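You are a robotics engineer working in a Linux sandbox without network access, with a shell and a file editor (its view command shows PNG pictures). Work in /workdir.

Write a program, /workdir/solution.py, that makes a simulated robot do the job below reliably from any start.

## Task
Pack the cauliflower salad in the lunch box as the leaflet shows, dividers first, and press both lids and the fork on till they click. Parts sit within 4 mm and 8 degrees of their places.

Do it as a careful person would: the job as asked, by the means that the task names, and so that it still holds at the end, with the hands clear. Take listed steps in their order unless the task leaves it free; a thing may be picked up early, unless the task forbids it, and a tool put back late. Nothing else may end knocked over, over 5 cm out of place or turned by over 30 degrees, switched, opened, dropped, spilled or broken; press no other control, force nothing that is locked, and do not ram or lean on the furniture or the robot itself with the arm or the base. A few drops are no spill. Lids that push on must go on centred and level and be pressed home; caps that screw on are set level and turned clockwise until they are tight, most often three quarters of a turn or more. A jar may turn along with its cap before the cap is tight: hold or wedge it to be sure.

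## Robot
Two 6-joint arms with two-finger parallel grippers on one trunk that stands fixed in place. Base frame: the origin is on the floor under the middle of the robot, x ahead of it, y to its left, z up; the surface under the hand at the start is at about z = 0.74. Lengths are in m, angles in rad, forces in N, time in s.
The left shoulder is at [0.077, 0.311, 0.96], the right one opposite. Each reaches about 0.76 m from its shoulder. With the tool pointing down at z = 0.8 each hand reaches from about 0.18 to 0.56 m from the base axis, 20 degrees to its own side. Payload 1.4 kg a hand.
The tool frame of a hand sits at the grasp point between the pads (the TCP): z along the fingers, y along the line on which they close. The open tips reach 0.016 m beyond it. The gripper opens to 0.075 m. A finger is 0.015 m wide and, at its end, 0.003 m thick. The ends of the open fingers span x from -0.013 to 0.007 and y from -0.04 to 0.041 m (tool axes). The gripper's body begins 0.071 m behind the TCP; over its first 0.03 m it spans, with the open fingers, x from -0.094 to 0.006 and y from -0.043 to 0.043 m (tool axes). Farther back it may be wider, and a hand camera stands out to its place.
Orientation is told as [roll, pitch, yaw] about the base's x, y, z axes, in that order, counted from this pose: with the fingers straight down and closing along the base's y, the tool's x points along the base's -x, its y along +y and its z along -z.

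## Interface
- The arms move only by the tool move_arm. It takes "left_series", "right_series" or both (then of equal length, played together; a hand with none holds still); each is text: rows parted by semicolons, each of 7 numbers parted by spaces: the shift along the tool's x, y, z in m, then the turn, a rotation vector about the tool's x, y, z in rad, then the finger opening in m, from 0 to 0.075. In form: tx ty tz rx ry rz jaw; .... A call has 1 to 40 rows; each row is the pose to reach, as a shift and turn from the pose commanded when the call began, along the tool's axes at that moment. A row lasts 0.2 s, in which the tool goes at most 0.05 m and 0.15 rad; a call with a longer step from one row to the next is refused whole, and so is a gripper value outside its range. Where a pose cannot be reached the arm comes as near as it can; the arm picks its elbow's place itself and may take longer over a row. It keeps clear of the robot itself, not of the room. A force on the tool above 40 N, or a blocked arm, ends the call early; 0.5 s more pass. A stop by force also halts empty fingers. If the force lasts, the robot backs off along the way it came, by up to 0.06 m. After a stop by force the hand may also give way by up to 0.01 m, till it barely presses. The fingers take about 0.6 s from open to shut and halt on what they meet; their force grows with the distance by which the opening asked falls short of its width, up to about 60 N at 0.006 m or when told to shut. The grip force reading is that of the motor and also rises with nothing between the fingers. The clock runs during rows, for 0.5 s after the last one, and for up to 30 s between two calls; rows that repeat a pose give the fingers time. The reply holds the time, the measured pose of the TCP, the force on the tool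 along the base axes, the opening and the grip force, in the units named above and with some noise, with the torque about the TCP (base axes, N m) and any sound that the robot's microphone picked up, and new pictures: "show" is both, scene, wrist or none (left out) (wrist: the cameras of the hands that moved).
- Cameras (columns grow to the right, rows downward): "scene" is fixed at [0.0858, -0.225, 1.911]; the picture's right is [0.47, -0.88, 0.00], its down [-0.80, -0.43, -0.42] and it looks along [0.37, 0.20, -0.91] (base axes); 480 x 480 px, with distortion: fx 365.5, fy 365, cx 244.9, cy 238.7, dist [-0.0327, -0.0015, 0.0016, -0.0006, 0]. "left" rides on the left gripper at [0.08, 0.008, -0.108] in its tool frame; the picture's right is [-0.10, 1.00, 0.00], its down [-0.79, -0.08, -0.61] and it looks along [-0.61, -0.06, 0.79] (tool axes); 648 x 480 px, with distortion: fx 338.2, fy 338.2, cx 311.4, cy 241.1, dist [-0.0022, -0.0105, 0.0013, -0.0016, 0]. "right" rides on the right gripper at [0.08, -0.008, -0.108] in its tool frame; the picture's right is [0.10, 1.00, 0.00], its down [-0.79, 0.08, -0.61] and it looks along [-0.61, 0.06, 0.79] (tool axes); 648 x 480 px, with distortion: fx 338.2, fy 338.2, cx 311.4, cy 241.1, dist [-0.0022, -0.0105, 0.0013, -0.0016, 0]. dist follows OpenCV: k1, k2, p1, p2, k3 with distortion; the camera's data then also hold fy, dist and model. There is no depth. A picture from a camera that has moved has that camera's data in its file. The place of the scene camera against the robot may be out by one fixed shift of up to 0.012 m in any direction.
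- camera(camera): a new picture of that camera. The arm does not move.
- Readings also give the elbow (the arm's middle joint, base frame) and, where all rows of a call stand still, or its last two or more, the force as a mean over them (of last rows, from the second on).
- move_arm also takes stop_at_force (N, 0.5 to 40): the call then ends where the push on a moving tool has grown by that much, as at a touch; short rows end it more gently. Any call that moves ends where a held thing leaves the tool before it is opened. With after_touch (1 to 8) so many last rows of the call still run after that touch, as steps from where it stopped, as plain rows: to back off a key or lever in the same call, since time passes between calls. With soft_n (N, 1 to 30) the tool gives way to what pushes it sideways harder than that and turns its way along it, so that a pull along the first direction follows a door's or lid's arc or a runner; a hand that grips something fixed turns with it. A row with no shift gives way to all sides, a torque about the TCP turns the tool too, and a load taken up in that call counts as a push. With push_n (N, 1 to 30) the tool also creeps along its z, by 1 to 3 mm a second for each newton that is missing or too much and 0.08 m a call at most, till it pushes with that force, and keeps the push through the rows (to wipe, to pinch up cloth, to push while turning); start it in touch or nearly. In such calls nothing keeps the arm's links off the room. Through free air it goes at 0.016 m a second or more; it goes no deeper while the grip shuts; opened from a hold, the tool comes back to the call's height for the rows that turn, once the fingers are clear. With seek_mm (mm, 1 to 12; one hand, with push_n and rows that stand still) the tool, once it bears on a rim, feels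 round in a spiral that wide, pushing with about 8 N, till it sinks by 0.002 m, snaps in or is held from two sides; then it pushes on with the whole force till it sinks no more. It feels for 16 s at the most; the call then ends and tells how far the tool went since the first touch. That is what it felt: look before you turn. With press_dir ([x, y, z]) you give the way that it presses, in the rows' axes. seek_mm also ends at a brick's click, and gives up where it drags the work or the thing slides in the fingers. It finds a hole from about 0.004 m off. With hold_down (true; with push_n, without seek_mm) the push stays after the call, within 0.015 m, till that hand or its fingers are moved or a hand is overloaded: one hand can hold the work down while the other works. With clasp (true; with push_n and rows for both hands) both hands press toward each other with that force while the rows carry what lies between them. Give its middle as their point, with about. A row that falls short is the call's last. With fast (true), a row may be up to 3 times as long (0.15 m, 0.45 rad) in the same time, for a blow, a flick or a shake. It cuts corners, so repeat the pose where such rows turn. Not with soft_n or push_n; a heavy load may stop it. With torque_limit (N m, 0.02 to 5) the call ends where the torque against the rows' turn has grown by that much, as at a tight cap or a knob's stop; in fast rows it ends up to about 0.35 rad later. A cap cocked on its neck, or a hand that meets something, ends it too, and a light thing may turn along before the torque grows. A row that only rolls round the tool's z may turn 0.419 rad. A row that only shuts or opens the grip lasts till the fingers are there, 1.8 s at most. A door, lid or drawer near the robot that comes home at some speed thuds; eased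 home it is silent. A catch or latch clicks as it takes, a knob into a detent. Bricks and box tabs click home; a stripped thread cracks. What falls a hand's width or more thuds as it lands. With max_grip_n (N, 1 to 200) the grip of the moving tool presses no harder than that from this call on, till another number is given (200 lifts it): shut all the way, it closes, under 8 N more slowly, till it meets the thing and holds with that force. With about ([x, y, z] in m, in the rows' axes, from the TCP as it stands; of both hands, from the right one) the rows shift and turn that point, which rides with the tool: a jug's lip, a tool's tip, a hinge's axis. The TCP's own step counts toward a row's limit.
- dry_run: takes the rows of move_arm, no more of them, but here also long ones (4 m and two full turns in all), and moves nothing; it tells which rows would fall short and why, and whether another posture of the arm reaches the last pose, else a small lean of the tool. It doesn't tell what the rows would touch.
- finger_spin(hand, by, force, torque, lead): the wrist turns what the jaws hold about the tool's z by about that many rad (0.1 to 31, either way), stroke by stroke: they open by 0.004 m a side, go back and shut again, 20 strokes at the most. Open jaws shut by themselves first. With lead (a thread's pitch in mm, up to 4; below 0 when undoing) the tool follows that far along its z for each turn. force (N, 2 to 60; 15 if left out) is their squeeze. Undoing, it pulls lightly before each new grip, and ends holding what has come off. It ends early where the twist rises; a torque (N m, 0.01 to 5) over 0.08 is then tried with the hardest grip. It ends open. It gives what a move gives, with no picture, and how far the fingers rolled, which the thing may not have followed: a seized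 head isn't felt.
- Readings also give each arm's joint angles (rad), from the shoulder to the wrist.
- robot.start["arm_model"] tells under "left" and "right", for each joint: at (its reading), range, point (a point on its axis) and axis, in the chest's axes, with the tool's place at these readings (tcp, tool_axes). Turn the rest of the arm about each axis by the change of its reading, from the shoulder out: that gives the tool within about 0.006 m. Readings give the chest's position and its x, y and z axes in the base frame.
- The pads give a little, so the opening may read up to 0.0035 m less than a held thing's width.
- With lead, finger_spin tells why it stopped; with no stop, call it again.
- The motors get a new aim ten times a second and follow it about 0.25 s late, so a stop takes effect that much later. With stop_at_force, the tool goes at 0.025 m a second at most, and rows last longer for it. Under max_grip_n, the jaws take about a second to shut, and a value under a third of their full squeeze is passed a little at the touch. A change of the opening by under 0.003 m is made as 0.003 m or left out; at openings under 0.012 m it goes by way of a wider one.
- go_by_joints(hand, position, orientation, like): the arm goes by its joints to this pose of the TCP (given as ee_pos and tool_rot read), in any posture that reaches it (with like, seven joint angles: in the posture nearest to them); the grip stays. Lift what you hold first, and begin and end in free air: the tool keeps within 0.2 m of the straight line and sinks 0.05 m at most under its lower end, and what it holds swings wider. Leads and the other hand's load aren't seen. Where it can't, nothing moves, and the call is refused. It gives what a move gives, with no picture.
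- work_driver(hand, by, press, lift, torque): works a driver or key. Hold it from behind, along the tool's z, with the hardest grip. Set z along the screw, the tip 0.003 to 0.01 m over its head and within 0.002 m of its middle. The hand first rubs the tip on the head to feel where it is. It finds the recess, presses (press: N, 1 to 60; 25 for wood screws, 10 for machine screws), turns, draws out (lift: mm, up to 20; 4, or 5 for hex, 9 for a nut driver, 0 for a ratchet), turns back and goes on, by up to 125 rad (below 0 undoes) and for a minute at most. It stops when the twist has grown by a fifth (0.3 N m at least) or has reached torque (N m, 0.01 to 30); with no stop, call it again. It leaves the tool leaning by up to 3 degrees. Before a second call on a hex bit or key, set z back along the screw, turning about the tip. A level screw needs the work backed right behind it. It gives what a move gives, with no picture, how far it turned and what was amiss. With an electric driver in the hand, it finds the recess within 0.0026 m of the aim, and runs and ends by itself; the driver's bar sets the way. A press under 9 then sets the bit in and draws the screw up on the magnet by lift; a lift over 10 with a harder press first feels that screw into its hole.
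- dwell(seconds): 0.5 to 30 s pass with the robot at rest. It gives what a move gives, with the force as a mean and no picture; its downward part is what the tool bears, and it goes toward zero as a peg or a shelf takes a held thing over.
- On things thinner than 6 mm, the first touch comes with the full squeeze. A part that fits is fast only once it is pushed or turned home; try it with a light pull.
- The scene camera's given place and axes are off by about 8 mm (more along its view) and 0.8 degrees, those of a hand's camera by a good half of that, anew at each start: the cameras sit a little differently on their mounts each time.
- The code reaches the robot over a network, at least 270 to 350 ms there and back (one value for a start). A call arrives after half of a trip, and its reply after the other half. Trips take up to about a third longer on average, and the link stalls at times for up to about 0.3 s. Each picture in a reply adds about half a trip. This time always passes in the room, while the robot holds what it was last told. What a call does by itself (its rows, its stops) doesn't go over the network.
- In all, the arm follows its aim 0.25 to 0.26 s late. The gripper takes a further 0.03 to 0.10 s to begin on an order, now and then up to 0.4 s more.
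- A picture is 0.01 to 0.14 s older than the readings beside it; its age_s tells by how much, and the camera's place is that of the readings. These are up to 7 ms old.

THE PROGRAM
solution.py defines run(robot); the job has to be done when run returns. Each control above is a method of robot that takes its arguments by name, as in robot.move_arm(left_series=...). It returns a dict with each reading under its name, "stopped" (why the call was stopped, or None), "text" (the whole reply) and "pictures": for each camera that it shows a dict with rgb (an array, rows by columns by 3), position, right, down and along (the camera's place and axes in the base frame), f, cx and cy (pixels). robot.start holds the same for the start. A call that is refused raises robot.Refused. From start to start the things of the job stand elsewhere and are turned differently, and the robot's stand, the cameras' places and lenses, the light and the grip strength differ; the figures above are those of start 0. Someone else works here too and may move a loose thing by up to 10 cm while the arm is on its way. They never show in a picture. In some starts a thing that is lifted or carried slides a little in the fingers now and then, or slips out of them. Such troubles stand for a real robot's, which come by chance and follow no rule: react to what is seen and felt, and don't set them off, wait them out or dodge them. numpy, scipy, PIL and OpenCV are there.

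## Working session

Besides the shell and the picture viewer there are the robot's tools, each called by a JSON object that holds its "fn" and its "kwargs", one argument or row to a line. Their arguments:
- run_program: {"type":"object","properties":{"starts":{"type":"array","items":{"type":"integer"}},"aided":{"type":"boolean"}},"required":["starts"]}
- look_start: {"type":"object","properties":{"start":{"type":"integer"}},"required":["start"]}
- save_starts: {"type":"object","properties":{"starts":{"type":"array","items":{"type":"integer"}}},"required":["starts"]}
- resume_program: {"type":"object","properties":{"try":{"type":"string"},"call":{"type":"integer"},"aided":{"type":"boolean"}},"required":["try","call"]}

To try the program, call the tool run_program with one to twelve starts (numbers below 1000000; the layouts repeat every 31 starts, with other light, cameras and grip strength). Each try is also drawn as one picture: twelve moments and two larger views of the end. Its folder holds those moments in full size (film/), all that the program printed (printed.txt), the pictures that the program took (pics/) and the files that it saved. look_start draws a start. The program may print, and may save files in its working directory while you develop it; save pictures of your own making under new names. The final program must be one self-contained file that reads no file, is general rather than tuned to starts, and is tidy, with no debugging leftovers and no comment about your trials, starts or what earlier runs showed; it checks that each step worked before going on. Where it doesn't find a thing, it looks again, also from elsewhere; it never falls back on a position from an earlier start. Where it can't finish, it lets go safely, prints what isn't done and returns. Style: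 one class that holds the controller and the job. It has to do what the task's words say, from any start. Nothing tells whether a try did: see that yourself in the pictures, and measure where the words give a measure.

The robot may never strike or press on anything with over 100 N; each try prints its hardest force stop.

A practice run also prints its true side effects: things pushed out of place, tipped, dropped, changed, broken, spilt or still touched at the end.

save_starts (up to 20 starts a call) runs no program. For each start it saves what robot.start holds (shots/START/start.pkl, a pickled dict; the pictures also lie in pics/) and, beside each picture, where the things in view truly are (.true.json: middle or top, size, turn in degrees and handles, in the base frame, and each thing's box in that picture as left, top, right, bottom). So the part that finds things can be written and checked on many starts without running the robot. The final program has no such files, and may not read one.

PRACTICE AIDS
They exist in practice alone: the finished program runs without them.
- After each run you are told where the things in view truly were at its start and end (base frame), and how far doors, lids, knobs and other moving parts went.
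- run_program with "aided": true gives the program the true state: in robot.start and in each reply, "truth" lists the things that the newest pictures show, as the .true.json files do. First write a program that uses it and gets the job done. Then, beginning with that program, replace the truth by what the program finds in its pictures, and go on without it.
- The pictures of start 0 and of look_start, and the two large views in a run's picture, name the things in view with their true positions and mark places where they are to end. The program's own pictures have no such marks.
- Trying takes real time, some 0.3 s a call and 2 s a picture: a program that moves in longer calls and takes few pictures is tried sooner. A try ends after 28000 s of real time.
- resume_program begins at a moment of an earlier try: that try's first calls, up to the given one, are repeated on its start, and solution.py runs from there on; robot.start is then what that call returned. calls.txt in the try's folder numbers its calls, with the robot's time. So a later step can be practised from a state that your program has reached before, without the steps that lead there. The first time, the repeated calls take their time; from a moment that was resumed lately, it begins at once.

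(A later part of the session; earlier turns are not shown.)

```bash
cd /workdir && ls -la . dev dev/src && cat dev/mk.sh && wc -l dev/src/*.py && cat dev/src/a_base.py
```

```text
.:
total 32
drwxr-xr-x  7 agent agent 4096 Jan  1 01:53 .
drwxr-xr-x 22 root  root  4096 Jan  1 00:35 ..
drwxr-xr-x  4 agent agent 4096 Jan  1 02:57 dev
drwxr-xr-x  2 agent agent 4096 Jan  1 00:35 pics
drwxr-xr-x 27 agent agent 4096 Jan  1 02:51 runs
drwxr-xr-x 14 agent agent 4096 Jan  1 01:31 shots
-rw-r--r--  1 agent agent 2615 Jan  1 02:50 solution.py
drwxr-xr-x  3 agent agent 4096 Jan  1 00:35 start0

dev:
total 7400
drwxr-xr-x 4 agent agent    4096 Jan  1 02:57 .
drwxr-xr-x 7 agent agent    4096 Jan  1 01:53 ..
drwxr-xr-x 2 agent agent    4096 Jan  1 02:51 __pycache__
-rw-r--r-- 1 agent agent  636767 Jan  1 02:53 a.png
-rw-r--r-- 1 agent agent 2089441 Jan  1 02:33 b.png
-rw-r--r-- 1 agent agent   10073 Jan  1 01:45 ba0.02.pkl
-rw-r--r-- 1 agent agent   10073 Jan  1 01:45 ba1e-05.pkl
-rw-r--r-- 1 agent agent     299 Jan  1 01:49 cal9.py
-rw-r--r-- 1 agent agent    3585 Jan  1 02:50 collect.py
-rw-r--r-- 1 agent agent    2118 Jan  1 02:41 data.py
-rw-r--r-- 1 agent agent    1960 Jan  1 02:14 harness.py
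-rw-r--r-- 1 agent agent   52826 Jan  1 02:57 job.py
-rw-r--r-- 1 agent agent    1380 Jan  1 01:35 kin0.py
-rw-r--r-- 1 agent agent   33045 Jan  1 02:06 layouts.json
-rw-r--r-- 1 agent agent    1507 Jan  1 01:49 leaf.py
-rw-r--r-- 1 agent agent     696 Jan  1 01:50 leaf2.py
-rw-r--r-- 1 agent agent    3103 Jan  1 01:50 leaf3.py
-rw-r--r-- 1 agent agent     282 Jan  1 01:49 leafplane.pkl
-rw-r--r-- 1 agent agent    4267 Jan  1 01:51 lib.py
-rwxr-xr-x 1 agent agent      51 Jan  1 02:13 mk.sh
-rw-r--r-- 1 agent agent     877 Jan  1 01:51 plot.py
-rw-r--r-- 1 agent agent   25100 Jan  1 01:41 poses0.pkl
-rw-r--r-- 1 agent agent  192760 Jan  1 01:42 poses1.pkl
-rw-r--r-- 1 agent agent     404 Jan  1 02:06 s1.py
-rw-r--r-- 1 agent agent    2648 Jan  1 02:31 s10.py
-rw-r--r-- 1 agent agent    2714 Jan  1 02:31 s11.py
-rw-r--r-- 1 agent agent     459 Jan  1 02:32 s12.py
-rw-r--r-- 1 agent agent     643 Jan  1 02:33 s13.py
-rw-r--r-- 1 agent agent    1016 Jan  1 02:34 s14.py
-rw-r--r-- 1 agent agent    1441 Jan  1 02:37 s15.py
-rw-r--r-- 1 agent agent     253 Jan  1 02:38 s16.py
-rw-r--r-- 1 agent agent    1047 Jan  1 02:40 s17.py
-rw-r--r-- 1 agent agent     800 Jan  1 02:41 s18.py
-rw-r--r-- 1 agent agent    2844 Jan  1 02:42 s19.py
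-rw-r--r-- 1 agent agent    1455 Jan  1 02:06 s2.py
-rw-r--r-- 1 agent agent     481 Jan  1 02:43 s20.py
-rw-r--r-- 1 agent agent    2096 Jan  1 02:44 s21.py
-rw-r--r-- 1 agent agent     567 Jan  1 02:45 s22.py
-rw-r--r-- 1 agent agent    2605 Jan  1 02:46 s23.py
-rw-r--r-- 1 agent agent    1382 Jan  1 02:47 s24.py
-rw-r--r-- 1 agent agent     838 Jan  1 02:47 s25.py
-rw-r--r-- 1 agent agent     595 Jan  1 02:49 s26.py
-rw-r--r-- 1 agent agent    1165 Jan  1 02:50 s27.py
-rw-r--r-- 1 agent agent    1132 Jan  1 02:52 s28.py
-rw-r--r-- 1 agent agent     779 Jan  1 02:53 s29.py
-rw-r--r-- 1 agent agent    1345 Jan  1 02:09 s3.py
-rw-r--r-- 1 agent agent    1165 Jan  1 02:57 s30.py
-rw-r--r-- 1 agent agent     173 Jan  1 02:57 s31.py
-rw-r--r-- 1 agent agent    1151 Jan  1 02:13 s4.py
-rw-r--r-- 1 agent agent     506 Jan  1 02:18 s5.py
-rw-r--r-- 1 agent agent     320 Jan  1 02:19 s6.py
-rw-r--r-- 1 agent agent     906 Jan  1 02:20 s7.py
-rw-r--r-- 1 agent agent    1926 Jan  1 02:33 s8.py
-rw-r--r-- 1 agent agent     458 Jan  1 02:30 s9.py
-rw-r--r-- 1 agent agent 1978179 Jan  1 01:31 scenes0.png
-rw-r--r-- 1 agent agent 2120988 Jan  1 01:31 scenes1.png
-rw-r--r-- 1 agent agent  160100 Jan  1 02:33 sight.pkl
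drwxr-xr-x 2 agent agent    4096 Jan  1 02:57 src
-rw-r--r-- 1 agent agent     396 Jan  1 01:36 t1.py
-rw-r--r-- 1 agent agent    1031 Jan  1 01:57 t2.py
-rw-r--r-- 1 agent agent     718 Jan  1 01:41 t3.py
-rw-r--r-- 1 agent agent    1849 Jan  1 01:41 t4.py
-rw-r--r-- 1 agent agent    2436 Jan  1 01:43 t5.py
-rw-r--r-- 1 agent agent      60 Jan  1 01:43 t6.py
-rw-r--r-- 1 agent agent    3071 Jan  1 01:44 t7.py
-rw-r--r-- 1 agent agent     650 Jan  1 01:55 t8.py
-rw-r--r-- 1 agent agent     723 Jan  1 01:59 t9.py
-rw-r--r-- 1 agent agent    6322 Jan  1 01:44 vis.py

dev/src:
total 68
drwxr-xr-x 2 agent agent  4096 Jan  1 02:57 .
drwxr-xr-x 4 agent agent  4096 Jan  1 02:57 ..
-rw-r--r-- 1 agent agent 10838 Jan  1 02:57 a_base.py
-rw-r--r-- 1 agent agent 12896 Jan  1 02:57 b_pics.py
-rw-r--r-- 1 agent agent  7570 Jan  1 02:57 c_things.py
-rw-r--r-- 1 agent agent 17646 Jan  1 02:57 d_ctrl.py
-rw-r--r-- 1 agent agent  3876 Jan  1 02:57 e_find.py
#!/bin/bash
cd /workdir/dev; cat src/*.py > job.py
  258 dev/src/a_base.py
  234 dev/src/b_pics.py
  147 dev/src/c_things.py
  323 dev/src/d_ctrl.py
   64 dev/src/e_find.py
 1026 total
"""Packs the cauliflower salad into the lunch box as the leaflet shows.

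The arms are soft and their readings are off, so the program first calibrates each arm and hand
camera on the lunch box. It then finds every part in the hand cameras' pictures, plans grips that
are clear of the surroundings, and checks each step by picture, by feel or by its click.

Lengths are in m and angles in rad. A pose is a 4 x 4 matrix; the origin of a thing is the middle
of its underside. The box's x axis points to its far wall, its y axis away from the cup rings.
"""
from types import SimpleNamespace as Record

import cv2
import numpy as np
from scipy.optimize import least_squares
from scipy.spatial.transform import Rotation

TABLE = 0.74
UP = np.array([0.0, 0.0, 1.0])
OPEN = 0.075


# ---------------------------------------------------------------------------------- geometry

def frame(rot=np.eye(3), pos=(0.0, 0.0, 0.0)):
    """Poses from rotations and positions, which may both be stacked."""
    shape = np.broadcast_shapes(np.shape(rot)[:-2], np.shape(pos)[:-1])
    pose = np.zeros(shape + (4, 4))
    pose[..., :3, :3], pose[..., :3, 3], pose[..., 3, 3] = rot, pos, 1.0
    return pose


def about(axis, angle):
    """Rotations about the x (0), y (1) or z (2) axis."""
    i, j = (axis + 1) % 3, (axis + 2) % 3
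    rot = np.zeros(np.shape(angle) + (3, 3))
    rot[..., axis, axis] = 1.0
    rot[..., i, i] = rot[..., j, j] = np.cos(angle)
    rot[..., j, i], rot[..., i, j] = np.sin(angle), -np.sin(angle)
    return rot


def level(x, y, z, yaw=0.0):
    return frame(about(2, yaw), (x, y, z))


def shift(x=0.0, y=0.0, z=0.0):
    return frame(pos=(x, y, z))


def raised(pose, height):
    return shift(z=height) @ pose


def inverse(pose):
    return np.linalg.inv(pose)


def apply(pose, points):
    return points @ np.swapaxes(pose[..., :3, :3], -1, -2) + pose[..., None, :3, 3]


def moved(pose, step):
    """The pose shifted by step[:3] and turned about its own origin by the vector step[3:]."""
    return frame(Rotation.from_rotvec(step[3:]).as_matrix() @ pose[:3, :3], pose[:3, 3] + step[:3])


def offset(pose, origin):
    """The step that takes origin to pose: the inverse of moved."""
    turn = Rotation.from_matrix(pose[..., :3, :3] @ np.swapaxes(origin[..., :3, :3], -1, -2))
    return np.concatenate([pose[..., :3, 3] - origin[..., :3, 3], turn.as_rotvec()], -1)


def length(vectors):
    return np.linalg.norm(vectors, axis=-1)


def unit(vectors):
    return vectors / (length(vectors)[..., None] + 1e-12)


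def yaw_of(pose):
    return np.arctan2(pose[1, 0], pose[0, 0])


def tilt_of(pose):
    return np.arccos(np.clip(pose[2, 2], -1, 1))


def grid(*axes):
    """All combinations of the values, one to a row."""
    return np.stack(np.meshgrid(*axes, indexing="ij"), -1).reshape(-1, len(axes)).astype(float)


FINGERS_DOWN = np.diag([-1.0, 1.0, -1.0])


def attitude(heading, lean, roll=0.0):
    """Rotation of the tool; with a lean the fingers point forward along the heading."""
    return about(2, heading) @ about(1, -lean) @ about(0, roll) @ FINGERS_DOWN


def angles_of(tool):
    """Heading, lean and roll of a tool pose."""
    return Rotation.from_matrix(tool[:3, :3] @ FINGERS_DOWN).as_euler("ZYX") * (1, -1, 1)


def line(start, end, step=0.02, turn=0.08):
    """Tool poses from start (left out) to end. A change of heading alone keeps a load level."""
    a, b = angles_of(start), angles_of(end)
    way = end[:3, 3] - start[:3, 3]
    count = int(1.25 * max(length(way) / step, length(b - a) / turn)) + 1
    speed = np.minimum(np.minimum(np.arange(count), np.arange(count)[::-1]) + 0.7, 1 + count / 6)
    share = np.cumsum(speed)[:, None] / speed.sum()
    return frame(attitude(*(a + share * (b - a)).T), start[:3, 3] + share * way)


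def solid(pose, size, corner=0.0):
    """An obstacle: a block on this pose, with its upright edges rounded."""
    half = np.array(size) / 2
    return Record(pose=pose @ shift(z=half[2]), half=half, corner=corner)


def carried(pose, blocks):
    """Solids that are given in the frame of a pose, in the base frame."""
    return [Record(pose=pose @ block.pose, half=block.half, corner=block.corner) for block in blocks]


def distance(points, block):
    """Signed distance of points from a solid."""
    gap = np.abs((points - block.pose[:3, 3]) @ block.pose[:3, :3]) - block.half
    x, y, z = gap[..., 0] + block.corner, gap[..., 1] + block.corner, gap[..., 2]
    side = np.hypot(np.maximum(x, 0), np.maximum(y, 0)) + np.minimum(np.maximum(x, y), 0) - block.corner
    return np.hypot(np.maximum(side, 0), np.maximum(z, 0)) + np.minimum(np.maximum(side, z), 0)


def blocked(eye, points, block):
    """Whether the solid lies on the line of sight to each point."""
    start = (eye - block.pose[:3, 3]) @ block.pose[:3, :3]
    way = (points - eye) @ block.pose[:3, :3] + 1e-12
    half = block.half - np.array([0.15, 0.15, 0]) * block.corner
    a, b = (-half - start) / way, (half - start) / way
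    enter, leave = np.minimum(a, b).max(-1), np.maximum(a, b).min(-1)
    return (enter < leave) & (enter > 0) & (enter < 0.99)


# ---------------------------------------------------------------------------------- the arm

SHOULDER = {"left": np.array([0.06, 0.3, 0.96]), "right": np.array([0.06, -0.3, 0.96])}
UPPER_ARM, FOREARM, WRIST = 0.264, np.array([0.245, 0.0, 0.06]), 0.074
TCP_IN_WRIST = np.array([0.1663, 0.0, -0.044])
TOOL_IN_WRIST = np.array([[0.0, 0.0, 1.0], [0.0, 1.0, 0.0], [-1.0, 0.0, 0.0]])
LINKS = ((2, (0, 0, 0)), (1, (0.02, 0, 0)), (1, (0, 0, UPPER_ARM)), (1, FOREARM), (2, (WRIST, 0, 0)), (0, (0, 0, 0)))
JOINT_LOW = np.array([-2.58, -1.535, -1.03, -1.535, -1.535, -2.059])
JOINT_HIGH = np.array([2.58, 2.059, 1.48, 1.535, 1.535, 2.059])
MIDDLE = np.array([0.0, 0.24, 0.2, 1.13, 0.0, 0.0])
BACKLASH = np.radians([0.14, 0.07, 0.0, 0.08, 0.13, 0.08])
# How far a joint's command must lead it before it moves down (first row) or up.
FRICTION_LAG = np.array([[-9, -35, -19, -21, -18, -15], [9, 25, 13, 21, 18, 15]]) / 1000
JOINT_STIFFNESS = np.array([80.0, 80.0, 80.0, 10.0, 10.0, 10.0])


def chain(side, q):
    """Tool pose, points on the joints' axes and those axes, for (stacked) joint angles."""
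    rot, pos, points, axes = np.eye(3), SHOULDER[side] + 0 * q[..., :3], [], []
    for joint, (axis, link) in enumerate(LINKS):
        pos = pos + rot @ np.array(link)
        rot = rot @ about(axis, q[..., joint])
        points.append(pos)
        axes.append(rot[..., axis])
    return frame(rot @ TOOL_IN_WRIST, pos + rot @ TCP_IN_WRIST), np.stack(points, -2), np.stack(axes, -2)


def forward(side, q):
    return chain(side, q)[0]


def jacobian(side, q, point=None):
    """Motion of a point that rides with the tool (the TCP if none is given) per joint."""
    tool, points, axes = chain(side, q)
    return np.vstack([np.cross(axes, (tool[:3, 3] if point is None else point) - points).T, axes.T])


def backward(side, tool):
    """Joint angles for (stacked) tool poses; NaN where the arm is too short."""
    rot = tool[..., :3, :3] @ TOOL_IN_WRIST.T
    wrist = tool[..., :3, 3] - rot @ TCP_IN_WRIST - SHOULDER[side]
    swing = np.arctan2(wrist[..., 1], wrist[..., 0])
    rot = about(2, -swing) @ rot
    pitch = np.arctan2(-rot[..., 2, 0], rot[..., 0, 0])
    x = length(wrist[..., :2]) - 0.02 - WRIST * np.cos(pitch)
    z = wrist[..., 2] + WRIST * np.sin(pitch)
    fore = length(FOREARM)
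    cosine = (x * x + z * z - UPPER_ARM ** 2 - fore ** 2) / (2 * UPPER_ARM * fore)
    bend = np.arccos(np.where(np.abs(cosine) < 1, cosine, np.nan))
    lift = np.arctan2(x, z) - np.arctan2(fore * np.sin(bend), UPPER_ARM + fore * np.cos(bend))
    elbow = bend - np.arctan2(FOREARM[0], FOREARM[2])
    return np.stack([swing, lift, elbow, pitch - lift - elbow, np.arcsin(np.clip(rot[..., 1, 0], -1, 1)),
                     np.arctan2(-rot[..., 1, 2], rot[..., 1, 1])], -1)


def read_joints(side, reply):
    """Joint angles from a reply, sharpened by the more finely told pose of the tool."""
    a, sign = reply[side + "_joint angles"], 1 if side == "right" else -1
    q = np.array([sign * a[0], a[1], a[3] - np.pi / 2, a[4], sign * (np.pi / 2 - a[5]), sign * a[6]])
    roll, pitch, yaw = reply[side + "_tool_rot"]
    told = frame(attitude(yaw, -pitch, roll), reply[side + "_ee_pos"])
    weight = np.repeat([10.0, 1.7], 3)
    rows = np.vstack([jacobian(side, q) * weight[:, None], np.eye(6)])
    return q + np.linalg.lstsq(rows, np.r_[offset(told, forward(side, q)) * weight, np.zeros(6)], rcond=None)[0]


def joint_errors(errors, q):
    """True less read joint angles: zero offsets, and sag under the weight of the links."""
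    fore = np.cos(q[..., 1] + q[..., 2] - 0.24)
    hand = np.cos(q[..., 1] + q[..., 2] + q[..., 3])
    load = np.zeros(np.shape(q))
    load[..., 3] = 1.35 * hand
    load[..., 2] = load[..., 3] + 5.1 * fore
    load[..., 1] = load[..., 2] + 8.2 * np.sin(q[..., 1])
    return errors[:6] + np.r_[0, errors[17:20], 0, 0] * load


def stand_error(side, errors):
    """The shift and tilt of the arm's foot, given that the TCP is read about right in a middle posture."""
    foot = shift(*SHOULDER[side])
    drift = forward(side, MIDDLE + joint_errors(errors, MIDDLE))[:3, 3] - forward(side, MIDDLE)[:3, 3]
    return moved(foot, np.r_[errors[6:9] - drift, errors[9:11], 0]) @ inverse(foot)


def true_tool(side, errors, q):
    return stand_error(side, errors) @ forward(side, q + joint_errors(errors, q))


def true_mount(mount, errors):
    return moved(mount, errors[11:17])


# Errors of an arm: 6 joint zeros, shift (3) and tilt (2) of its foot, camera mount (6), sag (3).
USUAL_ERRORS = np.r_[np.zeros(17), 0.0008, 0.0, 0.009]
ERROR_SPREAD = np.r_[0.015, 0.015, 0.015, 0.04, 0.04, 0.06, [0.003] * 3, [0.01] * 2, [0.006] * 3, [0.008] * 3, 0.001, 0.001, 0.004]
FINGERTIP = np.array([0.0065, 0.0015, 0.015])       # the corner that the camera sees, from the pad


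def hand_points(jaw):
    """Points on the edges of the fingers, and on the gripper, wrist and camera, in the tool frame."""
    z = np.r_[np.arange(16, -50, -3.5), -56]
    back = np.interp(-z, [-16, 7, 27, 37, 49], [-5, -26, -43, -58, -90])
    thick = np.interp(-z, [-16, 10, 19, 31, 50], [3, 7.5, 11, 16, 25])
    half = 500 * jaw
    finger = np.vstack([np.c_[x, half + y, z] for x in (0 * z + 7, back) for y in (0 * z, thick)])
    around = np.linspace(0, 2 * np.pi, 10, endpoint=False)
    rest = [grid([-94, 6], np.linspace(-1, 1, 9) * max(43, half + 15), [-56, -86]),
            grid(np.linspace(-80, -8, 6), [-43, 43], [-56, -86]),
            grid([72, 89, 106], [-24, 0, 24], [-102, -138])]
    rest += [np.c_[-44 + r * np.cos(around), r * np.sin(around), 0 * around + h]
             for r, h in ((30, -125), (42, -170), (48, -240))]
    return np.vstack([finger, finger * (1, -1, 1)] + rest) / 1000
```

```bash
cd /workdir && cat dev/src/b_pics.py
```

```text
# ---------------------------------------------------------------------------------- pictures

def lens(view, points):
    """Pixels of points that are given in the camera's own frame."""
    x, y = np.moveaxis(points[..., :2] / np.maximum(points[..., 2:], 1e-3), -1, 0)
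    k1, k2, p1, p2, k3 = view.dist
    r = np.minimum(x * x + y * y, 2.5)
    gain = 1 + r * (k1 + r * (k2 + r * k3))
    bent = np.stack([x * gain + 2 * p1 * x * y + p2 * (r + 2 * x * x),
                     y * gain + 2 * p2 * x * y + p1 * (r + 2 * y * y)], -1)
    return bent * view.focal + view.centre


def project(view, points):
    return lens(view, (points - view.pose[:3, 3]) @ view.pose[:3, :3])


def rays(view, pixels):
    matrix = np.array([[view.focal[0], 0, view.centre[0]], [0, view.focal[1], view.centre[1]], [0, 0, 1]])
    flat = cv2.undistortPoints(np.array(pixels, float).reshape(-1, 1, 2), matrix, view.dist).reshape(-1, 2)
    return np.c_[flat, np.ones(len(flat))] @ view.pose[:3, :3].T


def on_height(view, pixels, z):
    """Where the pixels' lines of sight meet a level plane."""
    way = rays(view, pixels)
    return view.pose[:3, 3] + way * ((z - view.pose[2, 3]) / np.minimum(way[:, 2], -0.05))[:, None]


def in_view(view, point):
    """Whether the point is in the picture and not behind the gripper."""
    ahead = unit(point - view.pose[:3, 3]) @ view.pose[:3, 2] > 0.5
    return ahead and sample(view.gripper, project(view, point[None]), outside=1.0).item() < 0.5


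def sample(image, pixels, outside=None):
    pixels = np.clip(pixels, -1e4, 1e4).astype(np.float32).reshape((len(pixels), -1, 2))
    border = dict(borderMode=cv2.BORDER_REPLICATE) if outside is None else dict(borderValue=outside)
    return cv2.remap(image, pixels[..., 0], pixels[..., 1], cv2.INTER_LINEAR, **border)


def ramp(values, low, high):
    return np.clip((values - low) / (high - low), 0, 1).astype(np.float32)


def disc(radius):
    return cv2.getStructuringElement(cv2.MORPH_ELLIPSE, (2 * radius + 1, 2 * radius + 1))


def blobs(mask, least):
    """The pixels (column, row) of each connected patch of at least that area, the largest first."""
    count, labels, stats, _ = cv2.connectedComponentsWithStats(mask.astype(np.uint8))
    order = sorted(range(1, count), key=lambda i: -stats[i, cv2.CC_STAT_AREA])
    return [np.argwhere(labels == i)[:, ::-1] for i in order if stats[i, cv2.CC_STAT_AREA] >= least]


def band(values, a, b, c, d):
    return ramp(values, a, b) * ramp(values, d, c)


def colour(view, name):
    """How well each pixel matches a named colour, from 0 to 1."""
    if name not in view.colours:
        r, g, b = np.moveaxis(cv2.GaussianBlur(view.image, (0, 0), 0.7) + 6, -1, 0)
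        view.colours[name] = COLOURS[name](np.log(r / g), np.log(b / g), g).astype(np.float16)
    return view.colours[name].astype(np.float32)


# By the logarithms of red and of blue over green, and by brightness; the gripper's grey is 45.
COLOURS = {
    "teal": lambda r, b, g: ramp(r - np.minimum(b + 0.1, 0), -0.13, -0.32),
    "not teal": lambda r, b, g: 1 - COLOURS["teal"](r, b, g),
    "white": lambda r, b, g: band(r, -0.45, -0.25, 0.08, 0.16) * ramp(b, -0.24, -0.14) * ramp(g, 55, 80),
    "cream": lambda r, b, g: band(r + 0.7 * b, -0.4, -0.22, -0.01, 0.03) * band(b, -0.26, -0.19, -0.05, -0.015)
                             * ramp(g, 50, 75),
    "pale green": lambda r, b, g: band(r, -0.33, -0.24, -0.03, 0.03) * band(b, -0.62, -0.52, -0.17, -0.09)
                                  * ramp(g, 65, 95),
    "dark green": lambda r, b, g: band(r - 0.3 * b, -0.42, -0.3, 0.3, 0.4) * ramp(r + b, -0.1, -0.22) * ramp(g, 85, 60),
    "cucumber": lambda r, b, g: np.maximum(COLOURS["pale green"](r, b, g), COLOURS["dark green"](r, b, g)),
    "pot": lambda r, b, g: np.maximum(COLOURS["pale green"](r, b, g), COLOURS["white"](r, b, g)),
    "green": lambda r, b, g: ramp(r, 0.0, -0.2) * ramp(b, -0.45, -0.62) * ramp(g, 25, 40),
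    "yellow": lambda r, b, g: band(r, -0.2, -0.05, 0.4, 0.48) * ramp(b, -0.45, -0.7),
    "orange": lambda r, b, g: ramp(r, 0.27, 0.4) * ramp(b + 3 * r, -0.1, 0.2),
}


def gripper_mask(image):
    """The dark grey gripper, which enters the picture from below."""
    soft = cv2.GaussianBlur(image, (0, 0), 1.2)
    dark = ((soft.max(2) < 95) & (np.ptp(soft, axis=2) < 14)).astype(np.uint8)
    labels = cv2.connectedComponents(cv2.morphologyEx(dark, cv2.MORPH_OPEN, disc(1)))[1]
    lowest = np.unique(labels[-5:, 200:450])
    return cv2.dilate(np.isin(labels, lowest[lowest > 0]).astype(np.uint8), disc(2)).astype(np.float32)


def fingertip_pixels(views):
    """The two fingertips: what stays dark while the background changes from picture to picture."""
    light = np.percentile([view.image.max(2) for view in views], 80, axis=0).astype(np.float32)
    soft = cv2.GaussianBlur(light, (0, 0), 1)
    dark = soft < (np.median(soft[440:, 250:400]) * 0.6 + np.median(soft[100:170, 200:450]) * 0.4)
    pixels = blobs(cv2.morphologyEx(dark.astype(np.uint8), cv2.MORPH_OPEN, disc(2)), 1)[0]
    tips = []
    for half in (pixels[pixels[:, 0] < 310], pixels[pixels[:, 0] >= 310]):
        u, v = np.rint(half[half[:, 1] <= half[:, 1].min() + 1].mean(0)).astype(int)
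        patch = cv2.resize(light[v - 9:v + 12, u - 12:u + 13], None, fx=8, fy=8, interpolation=cv2.INTER_CUBIC)
        rows, columns = np.nonzero(patch < (np.median(patch[:32]) + patch[120:].min()) / 2)
        top = np.sort(rows)[20]
        tips.append((np.array([columns[rows < top + 16].mean(), top]) + 0.5) / 8 - 0.5 + (u - 12, v - 9))
    return np.array(tips)


def find_edges(view, name, pixels, normals, width):
    """The best edge along each outward normal: how far off it is, its merit, and whether the place
    is in view. An edge counts most where the named colour ends at it."""
    steps = np.arange(-width - 4, width + 4.01, 0.5)
    strip = pixels[:, None] + steps[:, None] * normals[:, None]
    hidden = cv2.dilate(sample(view.gripper, strip, outside=1.0), np.ones((1, 11), np.uint8)) > 0
    kernel = np.float32([[1, 1, 1, 1, 1, 0, -1, -1, -1, -1, -1]]) / 5
    across = sample(view.image, strip)
    change = cv2.filter2D(np.log(across + 25), -1, kernel)
    contrast = np.hypot(change.mean(2), 2.5 * np.ptp(change, axis=2))
    fall = cv2.filter2D(sample(colour(view, name), strip), -1, kernel)
    merit = ramp(contrast, 0.05, 0.2) * (0.4 + 0.6 * np.minimum(1.25 * fall, 1))
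    merit[hidden] = merit[:, :8] = merit[:, -8:] = 0
    rank = merit * (1 - 0.3 * np.abs(steps) / steps[-1]) * (1 + 0.3 * np.sqrt(contrast))
    best, each = np.clip(rank.argmax(1), 8, len(steps) - 9), np.arange(len(pixels))
    across = across[each[:, None], best[:, None] + np.arange(-5, 6)]
    outer = across[:, -2:].mean(1, keepdims=True)
    jump = across[:, :2].mean(1, keepdims=True) - outer
    cover = np.clip(((across - outer) * jump).sum(-1) / ((jump ** 2).sum(-1) + 1e-6), 0, 1)
    return steps[best] + (cover.sum(1) - 5.5) / 2, merit[each, best], ~hidden[:, len(steps) // 2]


def outline(view, corners, spacing):
    """Evenly spaced points on the outline of a convex body, with the outward normals in the picture."""
    eye = view.pose[:3, 3]
    shadow = (corners[:, :2] - eye[:2]) / np.maximum(eye[2] - corners[:, 2:], 0.005)
    hull = corners[cv2.convexHull(np.float32(shadow), returnPoints=False).ravel()]
    sides = np.roll(hull, -1, 0) - hull
    run = np.r_[0, np.cumsum(length(sides))]
    along = np.arange(spacing / 2, run[-1], spacing)
    index = np.searchsorted(run, along) - 1
    points = hull[index] + unit(sides[index]) * (along - run[index])[:, None]
    tangent = unit(project(view, points + 1e-4 * unit(sides[index])) - project(view, points))
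    return points, np.c_[-tangent[:, 1], tangent[:, 0]]


def part(corners, name, spacing=0.002, above=-1.0, weight=1.0, behind=()):
    """A convex piece of a thing and its colour. Its outline counts from a height on, and where it
    is not behind the solids that stand for other pieces."""
    return Record(corners=corners, colour=name, spacing=spacing, above=above, weight=weight, behind=behind)


def edge_marks(view, pose, piece, width, screens):
    """Points of a part's outline with the edges that the picture shows near them."""
    points, normals = outline(view, apply(pose, piece.corners), piece.spacing)
    own, pixels, eye = apply(inverse(pose), points), project(view, points), view.pose[:3, 3]
    gaps, merit, shown = find_edges(view, piece.colour, pixels, normals, width)
    wanted = own[:, 2] > piece.above
    free = wanted & ((points - eye) @ view.pose[:3, 2] > 0.03)
    for block in list(screens) + carried(pose, piece.behind):
        free &= ~blocked(eye, points, block)
    good = free & (merit > 0.25)
    return Record(view=view, own=own[good], normals=normals[good], edges=(pixels + gaps[:, None] * normals)[good],
                  merit=merit[good], weight=piece.weight, wanted=wanted.sum(), visible=(free & (shown | good)).sum())


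def fit(views, guess, parts, spread, widths, screens=()):
    """Moves a pose till the outlines of its parts lie on the edges in the pictures.

    spread is the uncertainty of the guess, widths are the search widths in pixels, and screens are
    solids that may hide the thing. Also tells how much of the outline was in view (seen), and the
    share of that which was matched.
    """
    pose, prior = guess, np.diag(1 / np.array(spread) ** 2)
    for width in widths:
        marks = [edge_marks(view, pose, piece, width, screens) for view in views for piece in parts]
        visible = sum(mark.visible for mark in marks)
        seen = visible / max(sum(mark.wanted for mark in marks), 1)
        if sum(len(mark.own) for mark in marks) < 6:
            return Record(pose=guess, information=prior, share=0.0, seen=seen)
        merit = np.concatenate([mark.merit for mark in marks])
        trust = np.concatenate([mark.merit * mark.weight for mark in marks]) ** 2
        scale, firm = max(width / 6, 0.5), prior * (10 if width > 10 else 1)
        for _ in range(4):
            misses, rows = [], []
            for mark in marks:
                points = apply(pose, mark.own)
                along = (project(mark.view, points + np.eye(4, 3)[:, None] * 1e-5) - mark.edges) * mark.normals
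                slope = (along[:3] - along[3]).sum(-1).T / 1e-5
                misses.append(along[3].sum(-1))
                rows.append(np.c_[slope, np.cross(points - pose[:3, 3], slope)])
            misses, rows = np.concatenate(misses), np.vstack(rows)
            weights = trust / (scale ** 2 + misses ** 2)
            information = rows.T @ (rows * weights[:, None]) + firm
            pose = moved(pose, -np.linalg.solve(information, rows.T @ (weights * misses) + firm @ offset(pose, guess)))
    return Record(pose=pose, information=information, share=merit[np.abs(misses) < 2.5 * scale].sum() / visible, seen=seen)


def evidence(views, name, xs, ys, height):
    """A map of a level plane: how well the views agree that each cell has this colour."""
    cells, total, weights = grid(xs, ys, [TABLE + height]), 0, 0
    for view in views:
        way = cells - view.pose[:3, 3]
        pixels = project(view, cells).reshape(len(xs), len(ys), 2)
        weight = ((unit(way) @ view.pose[:3, 2] > 0.5) / np.maximum(length(way), 0.25) ** 3).reshape(pixels.shape[:2])
        weight *= 1 - sample(view.gripper, pixels, outside=1.0)
        total, weights = total + weight * sample(colour(view, name), pixels), weights + weight
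    return np.float32(total / (weights + 2))


def patches(views, face, low, high, count):
    """The poses, within these bounds, at which a coloured face stands out most from its surround."""
    cell = 0.002
    rim = int(face.size[0] / 2 / cell) + 12
    steps = np.arange(-rim, rim + 1) * cell
    xs, ys = (np.arange(a + steps[0], b + steps[-1], cell) for a, b in zip(low, high))
    seen = evidence(views, face.colour, xs, ys, face.height)
    xs, ys, scores = xs[rim:-rim], ys[rim:-rim], []
    yaws = np.arange(0, np.pi, 0.05) if face.size[0] != face.size[1] else [0.0]
    for yaw in yaws:
        shape = solid(level(0, 0, -0.5, yaw), (*face.size, 1), face.corner)
        gap = distance(grid(steps, steps, [0]), shape).reshape(len(steps), -1)
        inside, around = gap < 0, (gap > 0.012) & (gap < 0.022)
        kernel = np.float32(inside / inside.sum() - 0.8 * around / around.sum())
        scores.append(cv2.filter2D(seen, -1, kernel)[rim:-rim, rim:-rim])
    score, turn, poses = np.max(scores, 0), np.argmax(scores, 0), []
    while len(poses) < count and score.max() > 0.2:
        i, j = np.unravel_index(score.argmax(), score.shape)
        poses.append(level(xs[i], ys[j], TABLE, yaws[turn[i, j]]))
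        shape = solid(raised(poses[-1], -0.5), (*face.size, 1), face.corner)
        score[distance(grid(xs, ys, [TABLE]), shape).reshape(score.shape) < 0.016] = 0
    return poses
```

```bash
cd /workdir && cat dev/src/c_things.py
```

```text
# ---------------------------------------------------------------------------------- the things

def ring(radius, z, x=0.0, y=0.0):
    around = np.linspace(0, 2 * np.pi, 40, endpoint=False)
    return np.c_[x + radius * np.cos(around), y + radius * np.sin(around), z + 0 * around]


def rounded(size, corner, z, inset=0.0):
    """A level rectangle with rounded corners."""
    arcs = ring(corner - inset, z)
    arcs[:, :2] += np.sign(arcs[:, :2] + 1e-9) * (np.array(size[:2]) / 2 - corner)
    return arcs


def lathe(*profile):
    """Corners of a round body from pairs of radius and height in mm."""
    return np.vstack([ring(radius / 1000, z / 1000) for radius, z in profile])


def prism(*layers):
    """Corners of a body that is mirrored in y, from lists of x, half width and z in mm."""
    return np.vstack([grid(xs, [-half, half], zs) for xs, half, zs in layers]) / 1000


def cylinder(diameter, height, foot=0.0):
    return solid(shift(z=foot), (diameter, diameter, height), diameter / 2)


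def face(name, height, long, wide=None):
    """The patch of colour by which a thing is first found: a disc, or a strip if it has a width."""
    return Record(colour=name, height=height, size=(long, wide or long), corner=0.0 if wide else long / 2)


BOX_SIZE = (0.162, 0.236, 0.05)
BOX_WALL = 0.003
BOX_FLOOR = 0.004
BOX_SHELL = part(np.vstack([rounded(BOX_SIZE, 0.0074, z, inset) for z, inset in
                            ((0.001, 0.0025), (0.003, 0.001), (0.048, 0), (0.0493, 0.0005), (0.05, 0.0018))]),
                 "teal", 0.005, above=0.006)
BOX_RINGS = [part(np.vstack([ring(0.0244, z, x, -0.0811) for z in (0.005, 0.0117)]), "not teal", 0.005, above=0.011)
             for x in (0.0386, -0.0391)]
BOX_WALLS = [solid(shift(x=s * (BOX_SIZE[0] - BOX_WALL) / 2), (BOX_WALL, *BOX_SIZE[1:])) for s in (1, -1)] + \
            [solid(shift(y=s * (BOX_SIZE[1] - BOX_WALL) / 2), (BOX_SIZE[0], BOX_WALL, BOX_SIZE[2])) for s in (1, -1)]

# The workstation, from the middle of its cutting board.
BOARD = solid(np.eye(4), (0.232, 0.232, 0.008))
BOARD_TOP = part(prism(([-116, 116], 116, [7.5])), "white", 0.005)
BOARD_FACE = face("white", 0.008, 0.21, 0.21)
TABLE_LOW, TABLE_HIGH = np.array([-0.256, -0.9]), np.array([0.142, 0.224])
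LEAFLET = solid(frame(about(1, 0.17), (0.054, -0.338, 0)) @ shift(x=0.05), (0.1, 0.428, 0.305))
WALL = solid(shift(TABLE_HIGH[0] + 0.05, 0, -0.1), (0.1, 3.0, 1.5))
ROBOT_BODY = [solid(shift(0.045, 0, 0.77), (0.26, 0.86, 0.092)), solid(shift(0.01, 0, 0.86), (0.2, 0.76, 1.0))]

PAD = np.array([-0.0015, 0.0, 0.008])       # where the fingers bear on a thing, in the tool frame
LEANS = np.arange(-0.39, 0.92, 0.13)
ROUND = np.arange(24) * np.pi / 12


def hold(width, height, headings=(0.0,), rolls=(0.0,), offsets=(0.0,)):
    """Ways to grip a thing across one width, as poses of the tool in the thing's frame."""
    along, heading, lean, roll = grid(offsets, headings, LEANS, rolls).T
    rot = attitude(heading, lean, roll)
    return Record(width=width, poses=frame(rot, np.c_[along, 0 * along, height + 0 * along] - rot @ PAD),
                  cost=np.abs(roll) + 10 * np.abs(along - offsets[0]))


def slack(radius, tilts, drops):
    """Poses from which a flat-bottomed thing comes down on its place when it is let go, and their cost."""
    tilt, drop = grid(tilts, drops).T
    edge = frame(pos=np.c_[0 * tilt, -radius * np.sign(tilt), 0 * tilt])
    return frame(pos=np.outer(drop, UP)) @ edge @ frame(about(0, tilt)) @ inverse(edge), 4 * np.abs(tilt) + 90 * drop


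def kind(name, parts, bodies, first_sign, holds, squeeze, turns, places, **more):
    """What the program knows of one kind of thing. Places are x, y, z and yaw in the box's frame."""
    outer = np.vstack([piece.corners for piece in parts])
    edges = outer[::3] if len(outer) > 60 else np.vstack([np.linspace(a, b, 6) for a in outer[::2] for b in outer[1::3]])
    usual = dict(slack=slack(0, [0], [0]), tipped=None, entry=0.0, sure=0.02, clicks=False)
    return Record(name=name, parts=parts, bodies=bodies, face=first_sign, holds=holds, squeeze=squeeze, turns=np.array(turns),
                  places=[level(*place) for place in places], edges=edges, height=outer[:, 2].max(), **{**usual, **more})


FLORET_HEAD = lathe((14.5, 11), (17.8, 15), (20, 20), (18.7, 25), (11, 30.5), (3, 33.3))
FORK_HANDLE, FORK_HEAD = solid(shift(x=-0.019), (0.103, 0.014, 0.012)), solid(shift(x=0.052), (0.037, 0.022, 0.003))
LID_CLIP = solid(shift(z=0.012), (0.025, 0.06, 0.017))

DIVIDER = kind(
    "divider",
    [part(prism(([-77.5, 77.5], 1.5, [4, 43.5]), ([-73.5, 73.5], 1.5, [0])), "white", 0.004, above=0.016, weight=0.4)],
    [solid(np.eye(4), (0.155, 0.003, 0.044))], face("white", 0.042, 0.14, 0.004),
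    [hold(0.003, 0.032, offsets=(0, -0.02, -0.04))], 25, (0, np.pi),
    [(0, y, BOX_FLOOR) for y in (0.0115, -0.046)], entry=0.05)
FLORET = kind(
    "floret",
    [part(FLORET_HEAD, "cream", weight=0.12)],
    [cylinder(0.04, 0.03)], face("cream", 0.024, 0.028),
    [hold(0.04, 0.022, rolls=(0, -0.1, 0.1, -0.2, 0.2, -0.45, 0.45))], 5, ROUND,
    [(x, y, BOX_FLOOR) for x in (0.051, -0.051, 0) for y in (0.08925, 0.03925)],
    slack=slack(0.01, [0], [0, 0.005]), tipped=(1.13, 0.0195))
CUCUMBER = kind(
    "cucumber chunk",
    [part(lathe((20.3, 24)), "pale green", weight=0.25), part(lathe((20.3, 0.5), (20.3, 24)), "cucumber", 0.004, weight=0.15)],
    [cylinder(0.041, 0.024)], face("cucumber", 0.024, 0.028),
    [hold(0.041, 0.022)], 6, ROUND,
    [(x, -0.0172, BOX_FLOOR) for x in (0.051, -0.051, 0)],
    slack=slack(0.02, [0, -0.1, 0.1, -0.19, 0.19], [0, 0.006, 0.012, 0.018]), tipped=(np.pi / 2, 0.0205))
CORN_CUP = kind(
    "corn cup",
    [part(lathe((19.4, 0.5), (26.6, 37), (26.1, 38)), "yellow", weight=0.25)],
    [cylinder(0.053, 0.038)], face("yellow", 0.034, 0.04),
    [hold(0.053, 0.037)], 6, ROUND, [(-0.0391, -0.0811, BOX_FLOOR)], entry=0.012)
POT = kind(
    "dressing pot",
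    [part(lathe((20, 0.5), (22.4, 20), (22.4, 36.5)), "pot", above=0.012, weight=0.25)],
    [cylinder(0.045, 0.037)], face("pale green", 0.035, 0.028),
    [hold(0.045, 0.033)], 6, ROUND, [(0.0386, -0.0811, BOX_FLOOR)], entry=0.012)
POT_LID = kind(
    "dressing pot lid",
    [part(lathe((25.8, 0.3), (25.8, 11), (24.8, 12)), "green", weight=0.3)],
    [cylinder(0.052, 0.012)], face("green", 0.012, 0.04),
    [hold(0.052, 0.0135)], 8, ROUND, [(0.0386, -0.0811, 0.032)], entry=0.014, clicks=True)
BOX_LID = kind(
    "lunch box lid",
    [part(prism(([-85, 85], 122, [0.3, 11.5])), "teal", 0.005, weight=0.5),
     part(prism(([-12.5, 12.5], 30, [13, 26.5]), ([-11, 11], 30, [29])), "teal", weight=0.3)],
    [solid(np.eye(4), (0.17, 0.244, 0.012)), LID_CLIP], face("teal", 0.022, 0.05, 0.018),
    [hold(0.06, 0.026), hold(0.025, 0.026, headings=(np.pi / 2,))], 30, (0, np.pi),
    [(0, 0, 0.041)], entry=0.014, clicks=True)
FORK = kind(
    "fork",
    [part(prism(([-70.5, 33], 7, [0, 10]), ([-68.5, 31], 5, [12])), "orange", weight=0.3, behind=[FORK_HEAD]),
     part(prism(([33], 7, [0, 2.5]), ([42], 11.5, [0, 2.5]), ([70.5], 10, [0, 2.5])), "orange", weight=0.3, behind=[FORK_HANDLE])],
    [FORK_HANDLE, FORK_HEAD], face("orange", 0.006, 0.13, 0.01),
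    [hold(0.014, 0.0135, headings=(0, np.pi), offsets=(-0.055,))], 20, (0,),
    [(0, -0.006, 0.056, -np.pi / 2)], entry=0.02, clicks=True)

STEPS = (DIVIDER, FLORET, CUCUMBER, CORN_CUP, POT, POT_LID, BOX_LID, FORK)


def solids_of(thing):
    return carried(thing.pose, thing.kind.bodies)


def middle_of(thing):
    return apply(thing.pose, UP[None] * thing.kind.height / 2)[0]
```

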